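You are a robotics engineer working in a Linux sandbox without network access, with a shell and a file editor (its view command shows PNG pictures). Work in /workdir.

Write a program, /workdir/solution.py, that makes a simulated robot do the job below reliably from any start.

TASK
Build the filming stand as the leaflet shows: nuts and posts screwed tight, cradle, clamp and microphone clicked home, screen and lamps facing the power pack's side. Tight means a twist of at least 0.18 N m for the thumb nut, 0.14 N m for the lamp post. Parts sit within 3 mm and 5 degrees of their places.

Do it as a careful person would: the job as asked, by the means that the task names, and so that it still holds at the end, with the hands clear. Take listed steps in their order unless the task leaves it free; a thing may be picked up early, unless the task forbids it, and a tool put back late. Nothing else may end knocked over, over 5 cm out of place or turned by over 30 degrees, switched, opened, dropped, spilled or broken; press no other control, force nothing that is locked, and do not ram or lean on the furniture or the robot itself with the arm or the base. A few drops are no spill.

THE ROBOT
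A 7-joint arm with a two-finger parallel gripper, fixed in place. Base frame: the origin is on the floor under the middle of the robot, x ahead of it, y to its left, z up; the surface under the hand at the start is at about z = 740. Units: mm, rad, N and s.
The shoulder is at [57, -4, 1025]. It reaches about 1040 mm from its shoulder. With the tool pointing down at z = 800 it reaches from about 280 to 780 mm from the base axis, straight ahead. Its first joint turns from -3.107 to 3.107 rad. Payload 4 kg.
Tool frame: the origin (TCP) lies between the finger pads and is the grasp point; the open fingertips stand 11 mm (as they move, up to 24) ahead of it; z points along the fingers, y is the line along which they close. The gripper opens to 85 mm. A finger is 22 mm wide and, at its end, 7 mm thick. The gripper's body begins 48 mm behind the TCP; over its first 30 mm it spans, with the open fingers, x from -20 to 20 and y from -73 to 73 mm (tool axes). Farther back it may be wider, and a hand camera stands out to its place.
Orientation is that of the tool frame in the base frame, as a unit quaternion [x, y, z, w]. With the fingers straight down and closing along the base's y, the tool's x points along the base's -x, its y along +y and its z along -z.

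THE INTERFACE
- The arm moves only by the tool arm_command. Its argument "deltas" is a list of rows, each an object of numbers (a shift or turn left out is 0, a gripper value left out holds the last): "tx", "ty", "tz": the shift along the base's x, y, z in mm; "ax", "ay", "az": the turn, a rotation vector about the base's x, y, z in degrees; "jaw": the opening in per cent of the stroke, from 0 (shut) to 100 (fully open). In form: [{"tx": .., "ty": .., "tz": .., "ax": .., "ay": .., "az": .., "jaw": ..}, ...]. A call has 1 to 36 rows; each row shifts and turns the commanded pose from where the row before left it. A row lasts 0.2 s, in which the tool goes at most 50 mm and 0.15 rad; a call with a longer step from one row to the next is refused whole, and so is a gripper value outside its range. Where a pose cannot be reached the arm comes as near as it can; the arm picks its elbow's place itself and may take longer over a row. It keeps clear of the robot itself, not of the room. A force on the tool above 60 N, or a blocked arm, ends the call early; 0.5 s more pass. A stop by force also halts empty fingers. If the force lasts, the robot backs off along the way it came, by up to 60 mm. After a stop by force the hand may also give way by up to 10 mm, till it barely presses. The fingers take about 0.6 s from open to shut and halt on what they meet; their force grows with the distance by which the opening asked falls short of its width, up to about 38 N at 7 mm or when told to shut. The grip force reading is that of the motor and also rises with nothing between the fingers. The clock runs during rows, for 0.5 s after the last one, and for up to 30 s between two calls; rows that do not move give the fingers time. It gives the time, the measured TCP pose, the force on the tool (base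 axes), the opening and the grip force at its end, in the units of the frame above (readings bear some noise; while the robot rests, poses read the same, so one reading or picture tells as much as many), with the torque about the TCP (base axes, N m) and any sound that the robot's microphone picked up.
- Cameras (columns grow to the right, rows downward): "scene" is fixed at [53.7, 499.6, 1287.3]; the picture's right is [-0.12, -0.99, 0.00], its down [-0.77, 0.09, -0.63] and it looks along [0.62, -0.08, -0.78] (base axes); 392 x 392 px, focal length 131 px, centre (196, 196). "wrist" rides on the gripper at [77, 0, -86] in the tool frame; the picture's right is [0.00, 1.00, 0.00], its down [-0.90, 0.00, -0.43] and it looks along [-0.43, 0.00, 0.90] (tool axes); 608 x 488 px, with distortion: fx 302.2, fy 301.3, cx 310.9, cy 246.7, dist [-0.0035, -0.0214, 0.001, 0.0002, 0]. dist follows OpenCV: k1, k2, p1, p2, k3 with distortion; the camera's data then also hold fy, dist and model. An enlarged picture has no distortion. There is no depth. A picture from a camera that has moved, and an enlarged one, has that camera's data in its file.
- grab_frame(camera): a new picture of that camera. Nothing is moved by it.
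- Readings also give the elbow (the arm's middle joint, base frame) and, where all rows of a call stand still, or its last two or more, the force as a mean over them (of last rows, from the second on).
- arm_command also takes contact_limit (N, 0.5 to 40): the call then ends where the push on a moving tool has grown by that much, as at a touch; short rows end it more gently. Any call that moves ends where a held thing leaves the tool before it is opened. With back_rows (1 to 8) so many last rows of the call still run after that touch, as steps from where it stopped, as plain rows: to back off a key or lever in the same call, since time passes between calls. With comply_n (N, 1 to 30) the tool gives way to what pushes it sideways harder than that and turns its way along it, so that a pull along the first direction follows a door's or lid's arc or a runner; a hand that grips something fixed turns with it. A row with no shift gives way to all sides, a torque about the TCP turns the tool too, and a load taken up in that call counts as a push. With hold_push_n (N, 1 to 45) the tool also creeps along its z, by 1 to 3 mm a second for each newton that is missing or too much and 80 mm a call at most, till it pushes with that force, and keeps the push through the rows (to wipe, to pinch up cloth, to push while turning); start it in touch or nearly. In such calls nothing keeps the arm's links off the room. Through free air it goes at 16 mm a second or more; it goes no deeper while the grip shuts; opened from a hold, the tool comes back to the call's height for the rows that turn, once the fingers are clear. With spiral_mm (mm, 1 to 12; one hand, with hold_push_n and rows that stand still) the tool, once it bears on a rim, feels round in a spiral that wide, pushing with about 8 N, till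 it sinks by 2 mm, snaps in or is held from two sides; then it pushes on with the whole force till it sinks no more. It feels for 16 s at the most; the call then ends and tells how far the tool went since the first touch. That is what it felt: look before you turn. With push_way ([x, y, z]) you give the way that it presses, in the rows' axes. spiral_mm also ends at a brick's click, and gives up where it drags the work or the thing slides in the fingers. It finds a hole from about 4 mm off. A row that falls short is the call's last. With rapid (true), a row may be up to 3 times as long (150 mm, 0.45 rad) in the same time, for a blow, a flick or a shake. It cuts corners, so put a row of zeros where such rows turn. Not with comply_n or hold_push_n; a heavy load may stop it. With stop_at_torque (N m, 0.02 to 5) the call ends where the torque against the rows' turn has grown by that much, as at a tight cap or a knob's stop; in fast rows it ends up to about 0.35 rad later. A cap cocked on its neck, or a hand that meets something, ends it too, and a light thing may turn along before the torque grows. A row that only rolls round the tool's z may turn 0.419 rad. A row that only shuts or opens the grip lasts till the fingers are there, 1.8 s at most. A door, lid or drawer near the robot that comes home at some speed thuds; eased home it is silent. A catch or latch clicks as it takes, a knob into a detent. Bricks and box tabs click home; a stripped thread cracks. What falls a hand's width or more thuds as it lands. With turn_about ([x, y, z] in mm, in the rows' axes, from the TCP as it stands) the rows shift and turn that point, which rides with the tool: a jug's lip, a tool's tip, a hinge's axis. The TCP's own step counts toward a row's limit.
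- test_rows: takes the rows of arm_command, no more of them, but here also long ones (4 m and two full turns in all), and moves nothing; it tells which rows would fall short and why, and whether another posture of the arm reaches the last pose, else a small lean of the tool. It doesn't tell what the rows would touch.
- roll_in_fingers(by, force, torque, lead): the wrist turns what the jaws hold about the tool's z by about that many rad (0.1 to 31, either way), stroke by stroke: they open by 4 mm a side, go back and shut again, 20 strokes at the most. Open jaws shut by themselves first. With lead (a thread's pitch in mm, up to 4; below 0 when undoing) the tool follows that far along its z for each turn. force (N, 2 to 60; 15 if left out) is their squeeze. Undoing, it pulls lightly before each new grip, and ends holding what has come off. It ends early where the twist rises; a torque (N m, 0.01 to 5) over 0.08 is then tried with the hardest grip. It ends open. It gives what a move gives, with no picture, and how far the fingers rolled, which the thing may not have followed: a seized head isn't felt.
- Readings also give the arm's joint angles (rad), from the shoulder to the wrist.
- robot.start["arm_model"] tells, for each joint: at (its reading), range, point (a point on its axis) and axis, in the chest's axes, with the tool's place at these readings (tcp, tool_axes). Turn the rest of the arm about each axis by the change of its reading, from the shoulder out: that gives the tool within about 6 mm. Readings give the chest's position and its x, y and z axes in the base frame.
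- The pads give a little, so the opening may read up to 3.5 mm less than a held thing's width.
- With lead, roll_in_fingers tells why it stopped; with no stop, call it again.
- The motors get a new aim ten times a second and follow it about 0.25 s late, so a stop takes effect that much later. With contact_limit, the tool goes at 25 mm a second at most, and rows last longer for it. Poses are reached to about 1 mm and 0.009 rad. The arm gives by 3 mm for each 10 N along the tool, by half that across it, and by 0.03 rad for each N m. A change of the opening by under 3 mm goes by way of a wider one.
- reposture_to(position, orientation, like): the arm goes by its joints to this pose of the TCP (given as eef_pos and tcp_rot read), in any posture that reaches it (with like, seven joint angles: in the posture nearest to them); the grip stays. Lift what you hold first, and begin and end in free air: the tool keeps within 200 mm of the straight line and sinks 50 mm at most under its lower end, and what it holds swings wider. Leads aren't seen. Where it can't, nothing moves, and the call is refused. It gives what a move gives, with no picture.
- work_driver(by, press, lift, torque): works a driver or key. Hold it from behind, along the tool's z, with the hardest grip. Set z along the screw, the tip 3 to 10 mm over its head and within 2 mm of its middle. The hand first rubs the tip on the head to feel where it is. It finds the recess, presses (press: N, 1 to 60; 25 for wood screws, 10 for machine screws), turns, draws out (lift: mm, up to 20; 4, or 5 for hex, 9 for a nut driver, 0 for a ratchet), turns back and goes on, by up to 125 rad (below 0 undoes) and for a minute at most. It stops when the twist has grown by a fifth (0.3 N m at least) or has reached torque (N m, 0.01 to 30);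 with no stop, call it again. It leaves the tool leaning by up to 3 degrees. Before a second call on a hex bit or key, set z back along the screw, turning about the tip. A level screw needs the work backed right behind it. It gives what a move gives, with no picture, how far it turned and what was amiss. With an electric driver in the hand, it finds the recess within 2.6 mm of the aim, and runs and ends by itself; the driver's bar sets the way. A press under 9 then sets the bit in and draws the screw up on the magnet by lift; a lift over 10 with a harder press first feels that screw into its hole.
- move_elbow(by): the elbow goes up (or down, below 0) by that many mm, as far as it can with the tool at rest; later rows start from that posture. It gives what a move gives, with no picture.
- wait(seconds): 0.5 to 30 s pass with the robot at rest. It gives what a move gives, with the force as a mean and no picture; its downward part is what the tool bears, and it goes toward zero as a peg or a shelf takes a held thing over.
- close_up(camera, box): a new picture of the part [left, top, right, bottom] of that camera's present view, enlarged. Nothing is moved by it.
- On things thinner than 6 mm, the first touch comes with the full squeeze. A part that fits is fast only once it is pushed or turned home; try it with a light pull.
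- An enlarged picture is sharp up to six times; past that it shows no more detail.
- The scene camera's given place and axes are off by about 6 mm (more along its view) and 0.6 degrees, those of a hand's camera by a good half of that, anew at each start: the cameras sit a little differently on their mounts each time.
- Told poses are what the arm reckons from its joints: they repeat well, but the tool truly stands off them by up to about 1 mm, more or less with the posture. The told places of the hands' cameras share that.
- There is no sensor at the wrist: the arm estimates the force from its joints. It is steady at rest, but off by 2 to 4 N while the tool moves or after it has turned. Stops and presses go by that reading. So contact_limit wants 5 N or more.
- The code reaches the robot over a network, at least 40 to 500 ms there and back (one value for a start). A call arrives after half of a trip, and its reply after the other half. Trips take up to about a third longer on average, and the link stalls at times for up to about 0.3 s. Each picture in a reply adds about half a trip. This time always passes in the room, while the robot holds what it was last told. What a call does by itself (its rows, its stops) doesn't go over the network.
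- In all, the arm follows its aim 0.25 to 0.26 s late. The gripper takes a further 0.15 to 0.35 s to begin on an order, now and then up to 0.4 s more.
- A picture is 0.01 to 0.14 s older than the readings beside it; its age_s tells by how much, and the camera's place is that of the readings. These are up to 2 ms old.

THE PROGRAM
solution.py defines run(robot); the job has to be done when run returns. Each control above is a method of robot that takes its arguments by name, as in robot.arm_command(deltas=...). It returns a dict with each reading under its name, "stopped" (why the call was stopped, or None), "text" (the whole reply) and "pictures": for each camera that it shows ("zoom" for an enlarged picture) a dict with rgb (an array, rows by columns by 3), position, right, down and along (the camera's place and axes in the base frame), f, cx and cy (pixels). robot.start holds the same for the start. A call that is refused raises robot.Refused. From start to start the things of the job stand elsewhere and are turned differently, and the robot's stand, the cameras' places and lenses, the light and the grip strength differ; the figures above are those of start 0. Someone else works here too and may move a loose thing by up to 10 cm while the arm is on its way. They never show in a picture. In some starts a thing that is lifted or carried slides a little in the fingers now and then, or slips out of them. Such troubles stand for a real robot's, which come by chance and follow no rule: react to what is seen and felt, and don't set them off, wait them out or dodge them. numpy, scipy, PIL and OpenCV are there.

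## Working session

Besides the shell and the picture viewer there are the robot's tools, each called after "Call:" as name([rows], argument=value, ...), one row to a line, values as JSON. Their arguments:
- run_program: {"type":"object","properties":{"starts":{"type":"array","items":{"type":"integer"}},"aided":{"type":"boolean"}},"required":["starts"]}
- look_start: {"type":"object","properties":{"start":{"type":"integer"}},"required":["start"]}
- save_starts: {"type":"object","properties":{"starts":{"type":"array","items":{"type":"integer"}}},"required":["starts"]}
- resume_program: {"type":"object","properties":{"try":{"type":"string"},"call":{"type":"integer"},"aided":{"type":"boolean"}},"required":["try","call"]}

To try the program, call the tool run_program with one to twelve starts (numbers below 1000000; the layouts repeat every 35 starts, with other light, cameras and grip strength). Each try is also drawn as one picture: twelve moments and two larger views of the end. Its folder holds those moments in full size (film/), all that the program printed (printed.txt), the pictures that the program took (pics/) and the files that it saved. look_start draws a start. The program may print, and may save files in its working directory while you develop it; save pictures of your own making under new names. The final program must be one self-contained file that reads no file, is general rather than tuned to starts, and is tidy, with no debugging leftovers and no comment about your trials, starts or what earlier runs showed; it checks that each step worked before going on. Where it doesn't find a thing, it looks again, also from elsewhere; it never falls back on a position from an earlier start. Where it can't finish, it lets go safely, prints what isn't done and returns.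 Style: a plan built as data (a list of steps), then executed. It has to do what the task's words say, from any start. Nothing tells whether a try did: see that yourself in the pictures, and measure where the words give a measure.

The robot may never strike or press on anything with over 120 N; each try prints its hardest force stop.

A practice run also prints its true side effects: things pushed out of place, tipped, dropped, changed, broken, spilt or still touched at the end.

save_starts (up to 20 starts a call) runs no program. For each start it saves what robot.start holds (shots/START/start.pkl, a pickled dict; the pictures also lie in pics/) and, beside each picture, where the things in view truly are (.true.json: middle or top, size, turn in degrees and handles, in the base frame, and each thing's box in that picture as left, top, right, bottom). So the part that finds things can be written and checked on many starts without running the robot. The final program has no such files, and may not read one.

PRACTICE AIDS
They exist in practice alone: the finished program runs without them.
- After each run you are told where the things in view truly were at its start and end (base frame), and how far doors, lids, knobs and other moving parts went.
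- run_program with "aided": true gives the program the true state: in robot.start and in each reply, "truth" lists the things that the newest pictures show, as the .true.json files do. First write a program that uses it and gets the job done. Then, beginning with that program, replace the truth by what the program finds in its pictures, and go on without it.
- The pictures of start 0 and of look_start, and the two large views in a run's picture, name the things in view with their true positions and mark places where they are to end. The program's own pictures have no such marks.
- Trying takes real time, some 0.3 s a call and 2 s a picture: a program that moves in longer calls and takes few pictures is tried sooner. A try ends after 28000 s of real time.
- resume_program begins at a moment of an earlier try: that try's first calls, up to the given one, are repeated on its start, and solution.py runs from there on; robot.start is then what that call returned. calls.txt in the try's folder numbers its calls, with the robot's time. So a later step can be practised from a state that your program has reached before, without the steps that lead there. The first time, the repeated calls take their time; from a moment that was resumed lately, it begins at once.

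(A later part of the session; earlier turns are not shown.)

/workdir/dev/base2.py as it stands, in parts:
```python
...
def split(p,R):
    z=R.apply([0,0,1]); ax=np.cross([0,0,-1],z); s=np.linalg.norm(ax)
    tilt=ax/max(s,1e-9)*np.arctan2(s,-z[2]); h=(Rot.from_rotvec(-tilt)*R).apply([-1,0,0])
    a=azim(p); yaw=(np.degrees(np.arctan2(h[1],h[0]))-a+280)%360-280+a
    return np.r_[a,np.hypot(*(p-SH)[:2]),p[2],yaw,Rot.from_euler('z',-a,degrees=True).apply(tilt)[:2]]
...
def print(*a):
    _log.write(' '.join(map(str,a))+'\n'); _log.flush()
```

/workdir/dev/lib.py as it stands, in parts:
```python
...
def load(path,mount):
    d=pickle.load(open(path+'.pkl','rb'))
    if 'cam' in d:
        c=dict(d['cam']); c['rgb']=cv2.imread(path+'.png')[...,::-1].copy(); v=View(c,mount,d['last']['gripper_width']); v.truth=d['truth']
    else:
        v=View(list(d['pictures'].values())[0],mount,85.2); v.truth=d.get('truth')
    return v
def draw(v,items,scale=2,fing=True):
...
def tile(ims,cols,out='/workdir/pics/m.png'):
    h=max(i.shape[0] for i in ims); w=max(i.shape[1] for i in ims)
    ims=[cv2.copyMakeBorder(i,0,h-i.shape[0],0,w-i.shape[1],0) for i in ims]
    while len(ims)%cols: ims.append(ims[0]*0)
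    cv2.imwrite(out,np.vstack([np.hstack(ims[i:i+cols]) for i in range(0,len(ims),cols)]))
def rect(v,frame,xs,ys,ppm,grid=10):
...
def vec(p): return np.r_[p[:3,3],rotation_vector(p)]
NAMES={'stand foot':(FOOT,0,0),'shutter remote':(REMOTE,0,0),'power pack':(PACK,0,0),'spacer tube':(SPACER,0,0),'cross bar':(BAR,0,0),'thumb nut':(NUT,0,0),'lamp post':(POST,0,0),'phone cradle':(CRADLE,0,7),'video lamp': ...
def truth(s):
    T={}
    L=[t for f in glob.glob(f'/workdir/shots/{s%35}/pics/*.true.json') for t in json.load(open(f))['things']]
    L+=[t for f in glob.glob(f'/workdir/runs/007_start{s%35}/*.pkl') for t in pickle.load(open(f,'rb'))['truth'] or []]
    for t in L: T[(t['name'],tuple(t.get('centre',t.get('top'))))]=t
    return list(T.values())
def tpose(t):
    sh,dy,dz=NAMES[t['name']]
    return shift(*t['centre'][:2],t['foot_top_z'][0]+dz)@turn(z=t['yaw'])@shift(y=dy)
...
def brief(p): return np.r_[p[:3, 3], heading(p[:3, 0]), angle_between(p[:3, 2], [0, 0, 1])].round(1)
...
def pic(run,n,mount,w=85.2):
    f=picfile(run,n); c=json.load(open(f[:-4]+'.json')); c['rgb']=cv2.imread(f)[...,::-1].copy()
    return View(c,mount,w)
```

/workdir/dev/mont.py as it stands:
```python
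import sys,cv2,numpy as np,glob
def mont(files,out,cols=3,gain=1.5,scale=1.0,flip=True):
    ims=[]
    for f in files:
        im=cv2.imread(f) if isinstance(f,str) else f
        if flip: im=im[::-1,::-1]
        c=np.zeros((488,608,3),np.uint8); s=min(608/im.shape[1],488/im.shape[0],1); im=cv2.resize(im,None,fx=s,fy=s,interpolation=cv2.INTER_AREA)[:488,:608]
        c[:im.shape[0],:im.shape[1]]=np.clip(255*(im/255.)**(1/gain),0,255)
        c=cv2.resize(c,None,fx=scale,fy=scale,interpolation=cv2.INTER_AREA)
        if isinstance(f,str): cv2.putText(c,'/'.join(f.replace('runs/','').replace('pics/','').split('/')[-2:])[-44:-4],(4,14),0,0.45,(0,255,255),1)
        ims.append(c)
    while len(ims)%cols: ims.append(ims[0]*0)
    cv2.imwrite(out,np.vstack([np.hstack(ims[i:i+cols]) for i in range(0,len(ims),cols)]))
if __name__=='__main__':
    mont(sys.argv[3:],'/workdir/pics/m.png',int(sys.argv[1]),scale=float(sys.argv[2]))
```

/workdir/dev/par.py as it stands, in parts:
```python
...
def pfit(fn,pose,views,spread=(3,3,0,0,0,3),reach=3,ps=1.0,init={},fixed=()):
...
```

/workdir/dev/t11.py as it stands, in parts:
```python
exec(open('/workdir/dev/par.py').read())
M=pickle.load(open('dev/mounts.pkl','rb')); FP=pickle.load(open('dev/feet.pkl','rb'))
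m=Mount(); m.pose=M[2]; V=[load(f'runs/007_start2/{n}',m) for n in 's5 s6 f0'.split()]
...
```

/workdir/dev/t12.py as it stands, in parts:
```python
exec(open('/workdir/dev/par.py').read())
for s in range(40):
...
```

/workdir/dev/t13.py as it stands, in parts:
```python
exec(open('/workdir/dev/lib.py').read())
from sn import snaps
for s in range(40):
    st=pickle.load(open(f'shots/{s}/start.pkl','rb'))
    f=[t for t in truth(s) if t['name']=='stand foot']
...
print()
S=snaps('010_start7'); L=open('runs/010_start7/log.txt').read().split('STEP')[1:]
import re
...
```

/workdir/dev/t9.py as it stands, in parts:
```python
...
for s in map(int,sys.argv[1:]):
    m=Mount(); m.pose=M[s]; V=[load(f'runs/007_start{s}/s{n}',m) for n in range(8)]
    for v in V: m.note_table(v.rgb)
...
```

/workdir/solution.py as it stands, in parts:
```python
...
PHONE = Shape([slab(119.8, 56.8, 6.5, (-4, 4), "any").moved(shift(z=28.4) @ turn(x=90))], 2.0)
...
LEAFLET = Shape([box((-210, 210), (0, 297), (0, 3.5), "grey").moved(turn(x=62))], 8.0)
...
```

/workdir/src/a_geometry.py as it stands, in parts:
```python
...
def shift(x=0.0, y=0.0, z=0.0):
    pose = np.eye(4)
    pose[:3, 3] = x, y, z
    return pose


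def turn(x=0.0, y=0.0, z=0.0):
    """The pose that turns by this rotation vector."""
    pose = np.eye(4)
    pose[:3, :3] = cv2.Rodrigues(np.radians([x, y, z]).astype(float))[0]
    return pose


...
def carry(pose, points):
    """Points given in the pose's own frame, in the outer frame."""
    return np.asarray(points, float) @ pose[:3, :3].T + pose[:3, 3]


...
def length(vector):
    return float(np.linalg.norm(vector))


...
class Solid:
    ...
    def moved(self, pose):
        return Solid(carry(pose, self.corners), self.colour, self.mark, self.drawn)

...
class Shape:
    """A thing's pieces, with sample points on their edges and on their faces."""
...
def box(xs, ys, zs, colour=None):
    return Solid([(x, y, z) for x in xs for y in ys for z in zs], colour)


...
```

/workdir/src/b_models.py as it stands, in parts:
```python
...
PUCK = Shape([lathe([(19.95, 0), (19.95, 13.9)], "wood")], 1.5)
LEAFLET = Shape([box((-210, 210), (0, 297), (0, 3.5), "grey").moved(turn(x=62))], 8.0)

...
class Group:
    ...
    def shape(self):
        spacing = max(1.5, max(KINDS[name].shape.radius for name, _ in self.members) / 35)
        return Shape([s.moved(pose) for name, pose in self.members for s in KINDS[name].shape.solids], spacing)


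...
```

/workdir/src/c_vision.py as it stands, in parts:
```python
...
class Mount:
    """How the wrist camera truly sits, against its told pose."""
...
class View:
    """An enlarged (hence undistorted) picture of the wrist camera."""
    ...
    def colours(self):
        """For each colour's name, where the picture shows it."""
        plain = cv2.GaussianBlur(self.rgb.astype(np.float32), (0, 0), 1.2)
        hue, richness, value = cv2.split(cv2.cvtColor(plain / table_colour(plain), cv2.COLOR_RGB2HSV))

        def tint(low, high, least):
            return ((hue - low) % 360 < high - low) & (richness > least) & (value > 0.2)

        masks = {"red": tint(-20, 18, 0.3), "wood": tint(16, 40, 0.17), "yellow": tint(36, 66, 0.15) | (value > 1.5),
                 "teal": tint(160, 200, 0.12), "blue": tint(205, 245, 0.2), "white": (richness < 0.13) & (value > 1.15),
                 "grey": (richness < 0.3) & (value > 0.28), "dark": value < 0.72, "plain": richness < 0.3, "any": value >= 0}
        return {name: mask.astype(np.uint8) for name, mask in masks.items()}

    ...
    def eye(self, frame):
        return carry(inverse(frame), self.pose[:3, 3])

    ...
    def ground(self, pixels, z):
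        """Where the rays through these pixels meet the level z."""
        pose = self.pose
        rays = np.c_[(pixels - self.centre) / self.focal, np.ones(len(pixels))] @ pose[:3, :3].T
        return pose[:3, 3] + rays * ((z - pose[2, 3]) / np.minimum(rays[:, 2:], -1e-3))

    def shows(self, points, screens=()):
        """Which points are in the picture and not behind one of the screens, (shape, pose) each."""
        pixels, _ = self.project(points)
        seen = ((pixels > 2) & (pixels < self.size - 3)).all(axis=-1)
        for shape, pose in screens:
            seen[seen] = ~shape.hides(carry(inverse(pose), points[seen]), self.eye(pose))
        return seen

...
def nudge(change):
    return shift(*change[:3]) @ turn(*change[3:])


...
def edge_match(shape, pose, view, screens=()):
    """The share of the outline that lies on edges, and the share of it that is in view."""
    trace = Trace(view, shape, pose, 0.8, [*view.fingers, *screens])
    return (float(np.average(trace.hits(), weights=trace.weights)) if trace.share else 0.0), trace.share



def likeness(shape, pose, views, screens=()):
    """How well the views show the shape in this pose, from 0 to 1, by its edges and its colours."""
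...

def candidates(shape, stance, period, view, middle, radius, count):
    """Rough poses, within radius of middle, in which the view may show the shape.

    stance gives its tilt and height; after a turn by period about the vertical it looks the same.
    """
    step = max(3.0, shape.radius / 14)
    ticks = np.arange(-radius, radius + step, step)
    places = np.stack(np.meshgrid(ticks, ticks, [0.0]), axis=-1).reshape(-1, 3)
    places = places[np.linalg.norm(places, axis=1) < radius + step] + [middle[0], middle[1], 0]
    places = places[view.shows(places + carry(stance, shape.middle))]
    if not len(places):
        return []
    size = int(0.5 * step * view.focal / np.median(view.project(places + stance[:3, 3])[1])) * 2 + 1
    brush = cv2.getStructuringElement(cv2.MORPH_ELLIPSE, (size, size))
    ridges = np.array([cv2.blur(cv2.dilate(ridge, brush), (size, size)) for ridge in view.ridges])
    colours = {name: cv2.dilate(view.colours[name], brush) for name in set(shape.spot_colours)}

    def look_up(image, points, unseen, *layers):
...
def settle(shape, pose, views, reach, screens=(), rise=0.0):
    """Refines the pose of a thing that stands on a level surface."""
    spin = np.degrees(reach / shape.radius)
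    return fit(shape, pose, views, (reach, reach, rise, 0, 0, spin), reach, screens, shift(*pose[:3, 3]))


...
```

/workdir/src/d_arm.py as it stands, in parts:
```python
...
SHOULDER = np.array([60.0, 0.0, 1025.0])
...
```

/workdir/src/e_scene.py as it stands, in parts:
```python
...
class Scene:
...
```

View /workdir/pics/m.png

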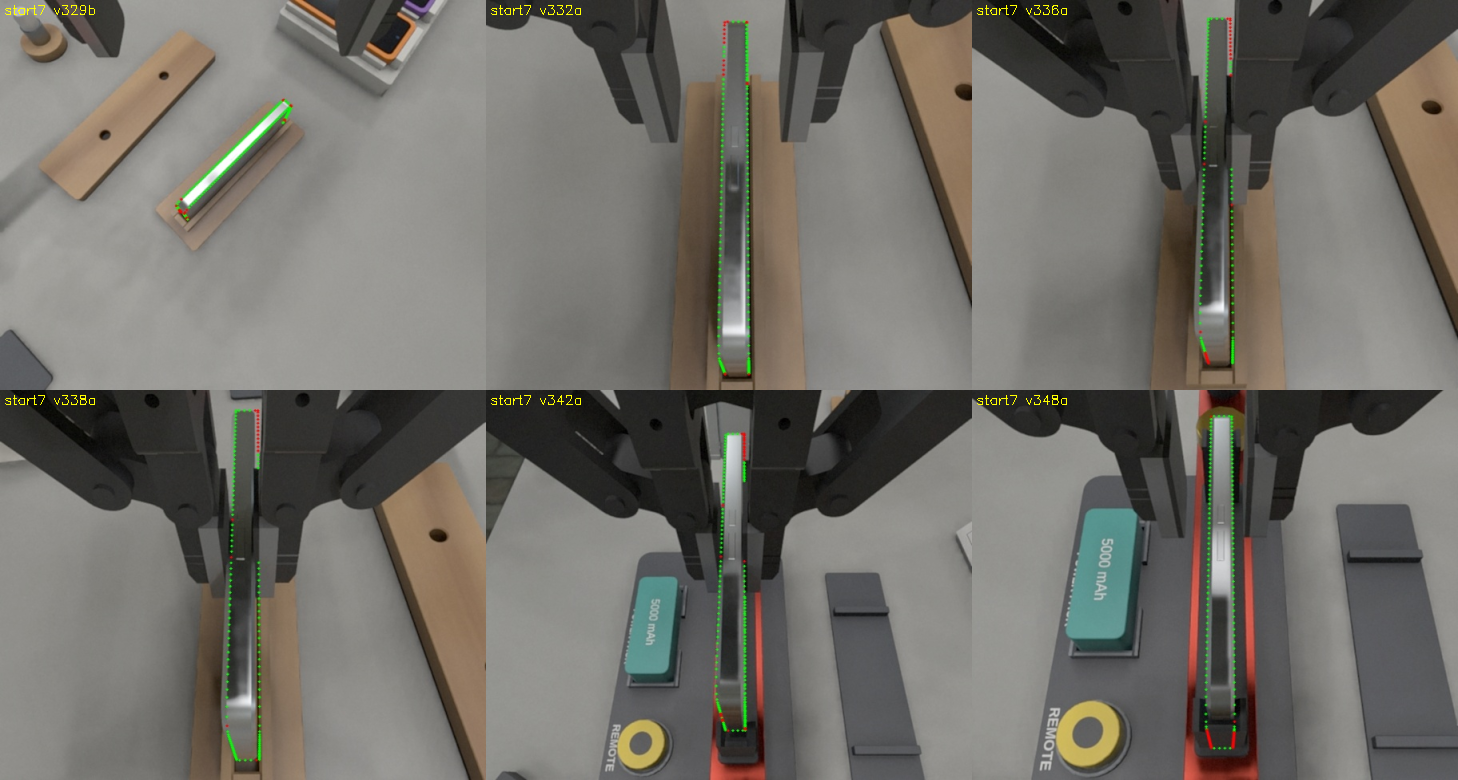

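```bash
cd /workdir && export OMP_NUM_THREADS=1 OPENBLAS_NUM_THREADS=1; cat > dev/t14.py <<'E'
exec(open('/workdir/dev/lib.py').read())
M=pickle.load(open('dev/mounts.pkl','rb'))
print([int(length((np.array([t for t in truth(s) if t['name']=='cross bar'][0]['centre'])-pickle.load(open(f'shots/{s}/start.pkl','rb'))['eef_pos'])[:2])) for s in range(40)])
ims=[]
for s in range(12):
    m=Mount(); m.pose=M[s]; V=[load(f'runs/007_start{s}/s{n}',m) for n in range(8)]
    p=tpose([t for t in truth(s) if t['name']=='filming phone'][0])
    for side in (0,180):
        f=p@turn(z=side); W=[v for v in V if v.shows(carry(f,PHONE.corners),v.fingers).all()]
        if not W: continue
        v=min(W,key=lambda v:v.eye(f)[1]/length(v.eye(f)))
        if v.eye(f)[1]/length(v.eye(f))<-0.2:
            im=rect(v,f@shift(y=-4)@turn(x=90),(-65,65),(5,62),2,500); cv2.putText(im,f'{s} {side} {v.eye(f)[1]/length(v.eye(f)):.2f}',(4,110),0,.4,(0,255,255)); ims.append(im)
    t0=time.time(); sc=Scene(); b=[t for t in truth(s) if t['name']=='cross bar'][0]['centre']
    V+=[load(f'runs/007_start{s}/c{n}',m) for n in range(3)]
    R=[]
    for i,v in enumerate(V):
        for q in candidates(LEAFLET,shift(z=740),360,v,b,300,1):
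            q=settle(LEAFLET,q,[v],15); R.append((round(likeness(LEAFLET,q,[v]),2),i,np.round(edge_match(LEAFLET,q,v),2).tolist(),brief(q)[[0,1,3]].round().tolist()))
    print(s,sorted(R)[::-1][:2],round(time.time()-t0))
tile(ims,5)
E
python3 dev/t14.py
```

```text
[357, 405, 358, 525, 366, 396, 326, 402, 349, 243, 380, 247, 270, 393, 300, 462, 413, 227, 168, 158, 198, 189, 195, 175, 372, 300, 379, 160, 593, 528, 319, 321, 369, 377, 285, 293, 434, 318, 420, 280]
0 [(0.18, 4, [0.26, 0.37], [243.0, 579.0, 47.0]), (0.14, 6, [0.18, 0.41], [646.0, 351.0, -133.0])] 2
1 [(0.43, 8, [0.79, 0.2], [482.0, 308.0, -45.0]), (0.18, 5, [0.23, 0.48], [567.0, 516.0, 44.0])] 2
2 [(0.34, 8, [0.48, 0.3], [472.0, 248.0, -45.0]), (0.28, 4, [0.35, 0.44], [208.0, 567.0, 27.0])] 2
3 [(0.42, 8, [0.74, 0.2], [298.0, 421.0, -45.0]), (0.15, 1, [0.18, 0.48], [362.0, 384.0, -132.0])] 2
4 [(0.47, 8, [0.75, 0.24], [472.0, 250.0, -45.0]), (0.14, 2, [0.16, 0.48], [438.0, 336.0, 47.0])] 2
5 [(0.4, 8, [0.72, 0.21], [312.0, 335.0, -45.0]), (0.18, 5, [0.23, 0.5], [442.0, 603.0, 34.0])] 2
6 [(0.41, 10, [0.7, 0.22], [535.0, -50.0, 90.0]), (0.34, 2, [0.4, 0.42], [598.0, 6.0, 100.0])] 2
7 [(0.41, 8, [0.7, 0.21], [349.0, 302.0, -45.0]), (0.38, 2, [0.44, 0.49], [255.0, 420.0, 135.0])] 2
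8 [(0.19, 2, [0.22, 0.48], [392.0, 314.0, 139.0]), (0.16, 5, [0.2, 0.38], [299.0, 386.0, -34.0])] 2
9 [(0.31, 8, [0.44, 0.29], [514.0, 209.0, -45.0]), (0.17, 1, [0.2, 0.47], [482.0, 292.0, -150.0])] 2
10 [(0.29, 8, [0.51, 0.26], [394.0, 445.0, -45.0]), (0.13, 2, [0.17, 0.48], [386.0, 281.0, 19.0])] 2
11 [(0.26, 1, [0.29, 0.55], [601.0, -155.0, 92.0]), (0.17, 4, [0.23, 0.43], [557.0, 335.0, 3.0])] 2
```

View /workdir/pics/m.png

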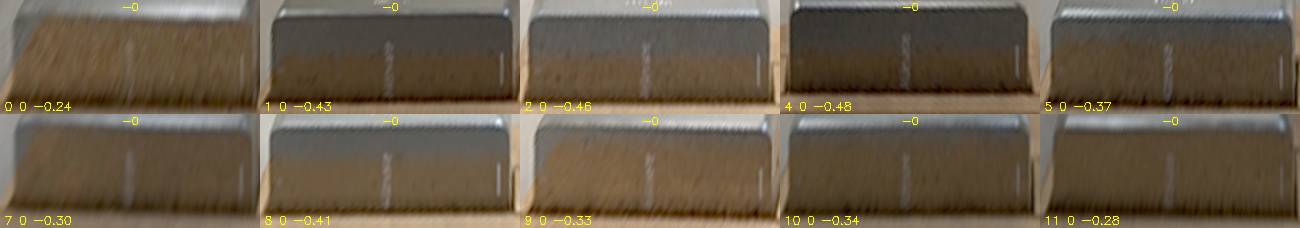

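```bash
cd /workdir && python3 dev/mont.py 4 0.6 runs/007_start2/c[012].png runs/007_start2/s5.png runs/007_start8/c[012].png runs/007_start8/s6.png; cat runs/007_start2/solution.py | grep -n "c{" -B6 | head -30
```

```text
56-    a.shot('scene_corner',[0,0,20,20],'scene')
57-    for i,(da,r) in enumerate([(-51,410),(-17,410),(17,410),(51,410),(45,620),(22,620),(-22,620),(-45,620)]):
58-        a.go(*join([az+da,r,1030,az+da,0,0]),jaw=100)
59-        a.shot(f's{i}',[105,0,517,330])
60-    for i,(dy,pitch,ang) in enumerate([(0,0,12),(-90,0,12),(-180,0,12)]):
61-        a.view(F,h+dy,pitch,ang,270)
62:        a.zoom(f'c{i}',F,320)
```

View /workdir/pics/m.png

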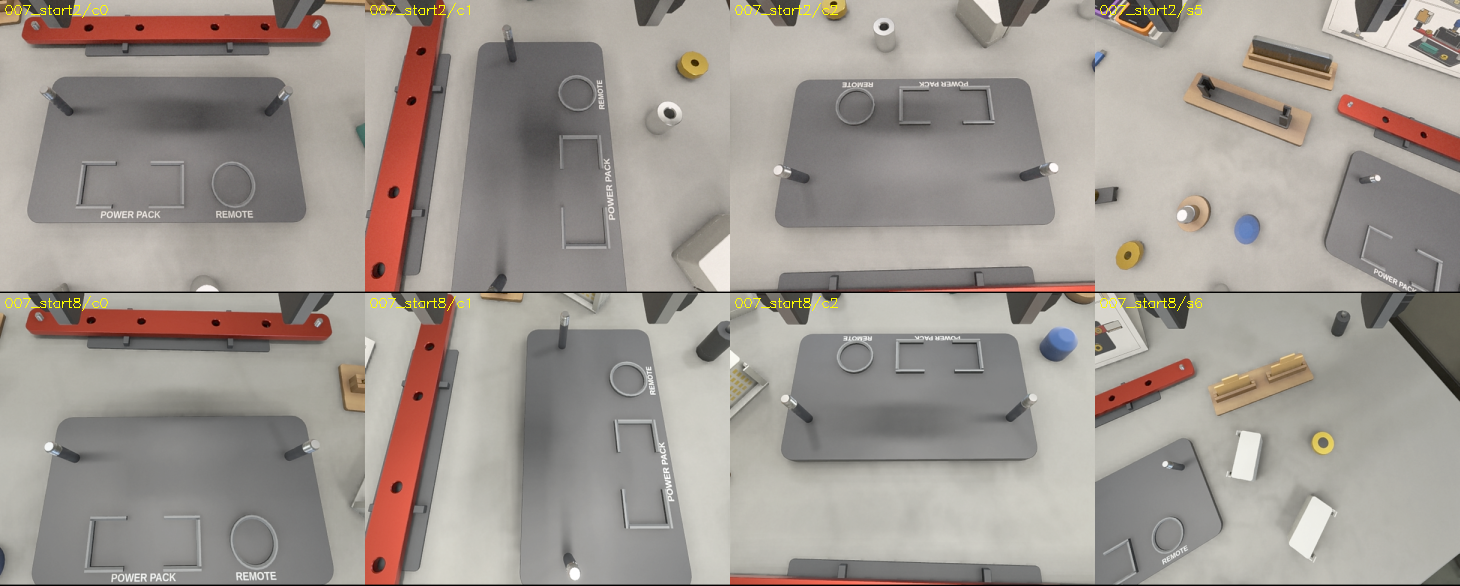

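```bash
cd /workdir && export OMP_NUM_THREADS=1 OPENBLAS_NUM_THREADS=1; python3 - <<'E'
s=open('src/c_vision.py').read()
s=s.replace('''"plain": richness < 0.3, "any": value >= 0}''','''"plain": richness < 0.3,
                 "printed": cv2.blur(np.max(self.ridges, axis=0), (41, 41)) > 90, "any": value >= 0}''')
open('src/c_vision.py','w').write(s)
s=open('src/b_models.py').read()
s=s.replace('(0, 3.5), "grey")','(0, 3.5), "printed")')
open('src/b_models.py','w').write(s)
E
cat > dev/t15.py <<'E'
exec(open('/workdir/dev/par.py').read())
m=Mount(); m.pose=nudge([-4.68,-2.16,-5.66,.05,.01,.36]); ims=[]
V=[pic('010_start7',n,m) for n in (2,4,16,18,22,24,26,28)]; R=[]
for v in V:
    C=[settle(LEAFLET,q,[v],15) for q in candidates(LEAFLET,shift(z=739),360,v,(412,326),620,3)]
    r=[(round(likeness(LEAFLET,q,[v]),2),np.round(edge_match(LEAFLET,q,v),2).tolist(),brief(q)[[0,1,3]].round().tolist()) for q in C]; print(r)
    R+=[(a[0],q) for a,q in zip(r,C)]
q=max(R,key=lambda a:a[0])[1]
def leaf(W=42.0,H=29.7,T=3.5,a=62): return Shape([box((-W*5,W*5),(0,H*10),(0,T),'printed').moved(turn(x=a))],8)
sh,q,P=pfit(leaf,q,V,spread=(10,10,0,0,0,3),reach=10,ps=2); print(P,brief(q),likeness(sh,q,V))
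for v in V:
    im=draw(v,[(sh,q)],1); im[...,0]=np.where(v.colours['printed'][::-1,::-1],255,im[...,0]); ims.append(cv2.resize(im,None,fx=.62,fy=.62,interpolation=cv2.INTER_AREA))
tile(ims,4)
E
python3 dev/t15.py
```

```text
[(0.4, [0.49, 0.7], [622.0, -160.0, 45.0]), (0.25, [0.37, 0.7], [726.0, -56.0, 44.0]), (0.09, [0.13, 0.53], [471.0, -197.0, -54.0])]
[(0.05, [0.09, 0.66], [611.0, 406.0, 76.0]), (0.06, [0.08, 0.57], [618.0, 496.0, 79.0]), (0.2, [0.3, 0.54], [472.0, 479.0, 135.0])]
[(0.06, [0.16, 0.58], [97.0, 357.0, -63.0]), (0.06, [0.11, 0.48], [457.0, 425.0, 86.0]), (0.03, [0.07, 0.47], [40.0, 419.0, -78.0])]
[(0.09, [0.45, 0.54], [292.0, 134.0, -45.0]), (0.04, [0.1, 0.55], [365.0, 332.0, 118.0]), (0.02, [0.05, 0.43], [322.0, 373.0, -124.0])]
[(0.06, [0.18, 0.38], [926.0, 59.0, 42.0]), (0.03, [0.07, 0.68], [801.0, 295.0, 105.0]), (0.02, [0.04, 0.23], [709.0, 407.0, -144.0])]
[(0.06, [0.1, 0.6], [628.0, 460.0, -155.0]), (0.08, [0.15, 0.58], [780.0, 382.0, 56.0]), (0.7, [0.87, 0.46], [639.0, 463.0, -42.0])]
[(0.09, [0.13, 0.68], [670.0, 504.0, 56.0]), (0.08, [0.09, 0.59], [712.0, 574.0, 64.0]), (0.09, [0.12, 0.48], [623.0, 601.0, 90.0])]
[(0.08, [0.12, 0.57], [162.0, 777.0, 156.0]), (0.16, [0.22, 0.56], [260.0, 788.0, 127.0]), (0.03, [0.05, 0.62], [101.0, 734.0, -77.0])]
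{'W': 42.08, 'H': 29.7, 'T': 9.88, 'a': 60.59} [640.8 466.  739.  -41.5   0. ] 0.8040092594916597
```

View /workdir/pics/m.png

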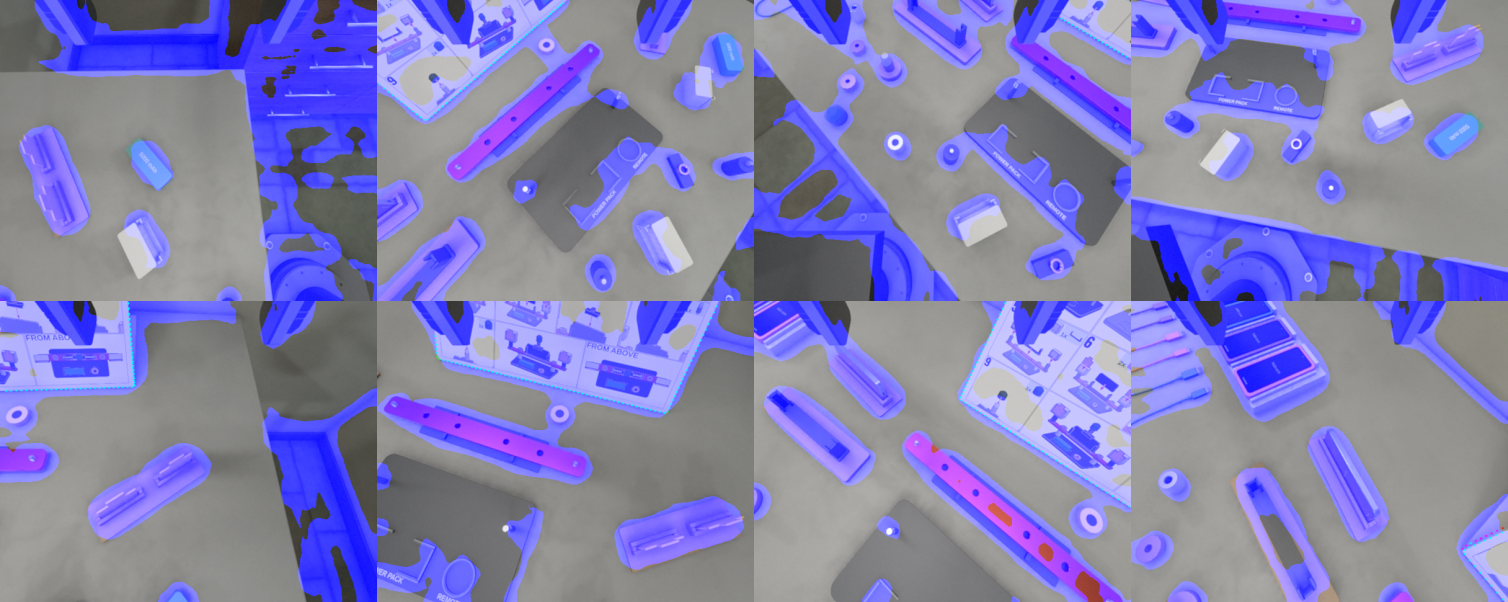

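```bash
cd /workdir && export OMP_NUM_THREADS=1 OPENBLAS_NUM_THREADS=1; python3 - <<'E'
s=open('src/c_vision.py').read()
s=s.replace('''def candidates(''','''def search_step(shape):
    return float(np.clip(shape.radius / 14, 3, 10))


def candidates(''').replace("step = max(3.0, shape.radius / 14)","step = search_step(shape)").replace("view.shows(places + carry(stance, shape.middle))","view.shows(places + stance[:3, 3])")
open('src/c_vision.py','w').write(s)
s=open('src/b_models.py').read()
a=s.index('LEAFLET = '); b=s.index('\n',a)
s=s[:a]+'''LEAFLET, LEAFLET_FOOT = (Shape([box((-210, 210), (0, high), (0, 1), "printed").moved(shift(z=4) @ turn(x=60.5))], 8.0)
                         for high in (297, 120))'''+s[b:]
open('src/b_models.py','w').write(s)
E
cat > dev/t15.py <<'E'
exec(open('/workdir/dev/par.py').read())
m=Mount(); m.pose=nudge([-4.68,-2.16,-5.66,.05,.01,.36]); m0=Mount()
V=[pic('010_start7',n,m) for n in (2,4,16,18,22,24,26,28)]+[pic('010_start33',4,m0),pic('010_start19',2,m0)]
for sh in (LEAFLET,LEAFLET_FOOT):
  for v in V:
    t0=time.time()
    C=[settle(LEAFLET,q,[v],15) for q in candidates(sh,shift(z=739),360,v,(412,326),620,6)]
    r=[(round(likeness(LEAFLET,q,[v]),2),i,brief(q)[[0,1,3]].round().tolist()) for i,q in enumerate(C)]; print(sorted(r)[::-1][:2],round(time.time()-t0,1))
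  print()
E
python3 dev/t15.py
```

```text
[(0.46, 1, [654.0, -136.0, 45.0]), (0.2, 4, [588.0, -198.0, 37.0])] 2.4
[(0.22, 1, [675.0, 424.0, 145.0]), (0.2, 0, [664.0, 464.0, 152.0])] 2.3
[(0.22, 2, [287.0, 518.0, 145.0]), (0.19, 4, [361.0, 465.0, 145.0])] 2.4
[(0.27, 1, [424.0, 414.0, 131.0]), (0.24, 0, [512.0, 329.0, 135.0])] 2.7
[(0.13, 5, [901.0, 410.0, -178.0]), (0.13, 1, [918.0, 90.0, 45.0])] 1.6
[(0.78, 1, [636.0, 460.0, -42.0]), (0.31, 2, [691.0, 516.0, 75.0])] 2.3
[(0.25, 5, [711.0, 486.0, 44.0]), (0.16, 0, [590.0, 666.0, 104.0])] 2.5
[(0.15, 0, [144.0, 884.0, -125.0]), (0.13, 5, [31.0, 776.0, -176.0])] 1.5
[(0.5, 1, [657.0, 405.0, 138.0]), (0.36, 0, [588.0, 467.0, 138.0])] 2.9
[(0.28, 1, [681.0, -153.0, 65.0]), (0.19, 3, [835.0, -27.0, 140.0])] 2.8

[(0.46, 3, [539.0, -251.0, 45.0]), (0.42, 0, [649.0, -141.0, 45.0])] 1.8
[(0.34, 0, [639.0, 456.0, 139.0]), (0.16, 1, [477.0, 483.0, 134.0])] 1.7
[(0.29, 2, [380.0, 536.0, 132.0]), (0.26, 0, [433.0, 476.0, 132.0])] 1.4
[(0.49, 1, [463.0, 447.0, 135.0]), (0.36, 4, [422.0, 492.0, 134.0])] 1.5
[(0.2, 4, [713.0, 504.0, 129.0]), (0.14, 3, [744.0, 597.0, 104.0])] 1.2
[(0.78, 3, [636.0, 460.0, -42.0]), (0.15, 2, [669.0, 537.0, 140.0])] 1.6
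[(0.17, 1, [619.0, 621.0, 107.0]), (0.16, 4, [617.0, 668.0, 107.0])] 1.7
[(0.26, 4, [24.0, 711.0, -128.0]), (0.17, 5, [-20.0, 784.0, -156.0])] 0.8
[(0.36, 0, [588.0, 466.0, 138.0]), (0.27, 2, [551.0, 504.0, 141.0])] 1.8
[(0.22, 3, [774.0, 55.0, 84.0]), (0.13, 1, [723.0, -56.0, 65.0])] 2.3
```

```bash
cd /workdir && export OMP_NUM_THREADS=1 OPENBLAS_NUM_THREADS=1; sed -i 's/shift(z=739),360,v,(412,326),620,6/shift(z=739)@turn(z=-45-20),40,v,(412+190,326+190),240,3/' dev/t15.py; python3 dev/t15.py
```

```text
[(0.02, 0, [615.0, 310.0, -60.0])] 0.2
[(0.67, 0, [635.0, 460.0, -42.0]), (0.55, 2, [719.0, 386.0, -42.0])] 0.4
[(0.31, 2, [439.0, 401.0, -45.0]), (0.15, 0, [358.0, 510.0, -35.0])] 0.3
[(0.28, 0, [548.0, 357.0, -47.0]), (0.26, 1, [494.0, 348.0, -45.0])] 0.3
[(0.7, 0, [637.0, 461.0, -42.0]), (0.23, 1, [670.0, 511.0, -56.0])] 0.3
[(0.78, 0, [636.0, 460.0, -42.0]), (0.24, 2, [689.0, 469.0, -30.0])] 0.4
[(0.67, 0, [635.0, 460.0, -42.0]), (0.47, 1, [696.0, 558.0, -40.0])] 0.4
[(0.01, 1, [479.0, 650.0, -66.0]), (0.01, 0, [508.0, 574.0, -63.0])] 0.2
[(0.67, 0, [610.0, 453.0, -43.0]), (0.32, 2, [528.0, 381.0, -58.0])] 0.4
[(0.07, 0, [624.0, 295.0, -64.0])] 0.2

[(0.02, 0, [589.0, 277.0, -39.0]), (0.01, 1, [625.0, 291.0, -54.0])] 0.1
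[(0.67, 1, [635.0, 460.0, -42.0]), (0.27, 0, [554.0, 354.0, -45.0])] 0.2
[(0.32, 1, [505.0, 336.0, -45.0]), (0.32, 0, [382.0, 456.0, -44.0])] 0.2
[(0.27, 0, [508.0, 333.0, -45.0]), (0.17, 2, [457.0, 400.0, -30.0])] 0.1
[(0.7, 0, [637.0, 461.0, -42.0]), (0.35, 1, [684.0, 418.0, -42.0])] 0.2
[(0.78, 0, [636.0, 460.0, -42.0]), (0.15, 2, [561.0, 570.0, -64.0])] 0.3
[(0.61, 0, [644.0, 453.0, -42.0]), (0.57, 2, [693.0, 556.0, -41.0])] 0.3
[(0.01, 1, [496.0, 596.0, -57.0]), (0.01, 0, [482.0, 556.0, -29.0])] 0.1
[(0.28, 0, [550.0, 409.0, -58.0]), (0.24, 1, [605.0, 449.0, -38.0])] 0.3
[(0.04, 0, [620.0, 269.0, -67.0])] 0.0
```

```bash
cd /workdir && export OMP_NUM_THREADS=1 OPENBLAS_NUM_THREADS=1; python3 - <<'E'
s=open('src/b_models.py').read()
a=s.index('LEAFLET, LEAFLET_FOOT'); b=s.index('(297, 120))')+len('(297, 120))')
s=s[:a]+'''LEAFLET = Shape([box((-210, 210), (0, 297), (0, 1), "printed").moved(shift(z=4) @ turn(x=60.5))], 8.0)'''+s[b:]
open('src/b_models.py','w').write(s)
E
cat > dev/t16.py <<'E'
exec(open('/workdir/dev/lib.py').read())
def red_bars(picture, level):
    view=View(picture,Mount(),0)
    red,green,blue=cv2.split(view.rgb.astype(np.float32)+4)
    found=[]
    for ratio in (1.5,2.0,2.6):
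        count,labels=cv2.connectedComponents(((red>ratio*np.maximum(green,blue))&(green-blue<0.22*(red-blue))).astype(np.uint8))
        for i in range(1,count):
            px=np.argwhere(labels==i)[:,::-1]
            if len(px)<20: continue
            pts=view.ground(px,level)
            middle,sides,_=cv2.minAreaRect(pts[:,:2].astype(np.float32))
            miss=abs(max(sides)-326)/60+abs(min(sides)-32)/15
            if length(np.array(middle)-SHOULDER[:2])<850 and miss<4: found.append((round(miss,1),np.array(middle)))
    return sorted(found,key=lambda a:a[0])
for s in range(40):
    st=pickle.load(open(f'shots/{s}/start.pkl','rb')); b=[t for t in truth(s) if t['name']=='cross bar'][0]['centre'][:2]
    out=[]
    for cam in ('scene','wrist'):
        R=red_bars(st['pictures'][cam],757)
        out+=[min([m for m,p in R if length(p-b)<90],default='-'),min([m for m,p in R if length(p-b)>=90],default='-')]
    print(s,*out,end=' | ')
E
python3 dev/t16.py
```

```text
0 0.4 - 0.9 - | 1 0.4 - 1.6 - | 2 1.2 - 2.8 - | 3 0.6 - 3.0 - | 4 0.2 - 1.7 - | 5 0.5 - - - | 6 0.6 - 0.1 - | 7 0.2 - - 3.9 | 8 0.1 - 0.4 - | 9 1.3 - 0.3 - | 10 0.3 - 0.1 - | 11 0.3 - 1.5 - | 12 0.3 - 0.1 - | 13 0.2 - 3.2 - | 14 1.3 - 1.1 - | 15 0.3 - 0.3 - | 16 0.8 - - 3.2 | 17 0.5 - 0.2 - | 18 0.5 - 0.1 - | 19 0.3 - 0.1 - | 20 0.2 - 2.2 - | 21 0.6 - 0.2 - | 22 0.3 - 0.2 - | 23 0.4 - 0.1 - | 24 0.2 - 2.4 - | 25 0.2 - 3.4 3.7 | 26 0.3 - 2.5 - | 27 0.4 - 0.0 - | 28 0.5 - - - | 29 0.3 - - 3.8 | 30 0.2 - 0.2 - | 31 1.0 - 0.4 - | 32 1.0 - 0.2 - | 33 0.3 - 1.7 - | 34 0.9 - 0.3 - | 35 0.3 - 1.6 - | 36 0.1 - 1.4 - | 37 0.1 - 0.7 - | 38 0.6 - 0.5 - | 39 0.4 - 0.1 - | 
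```

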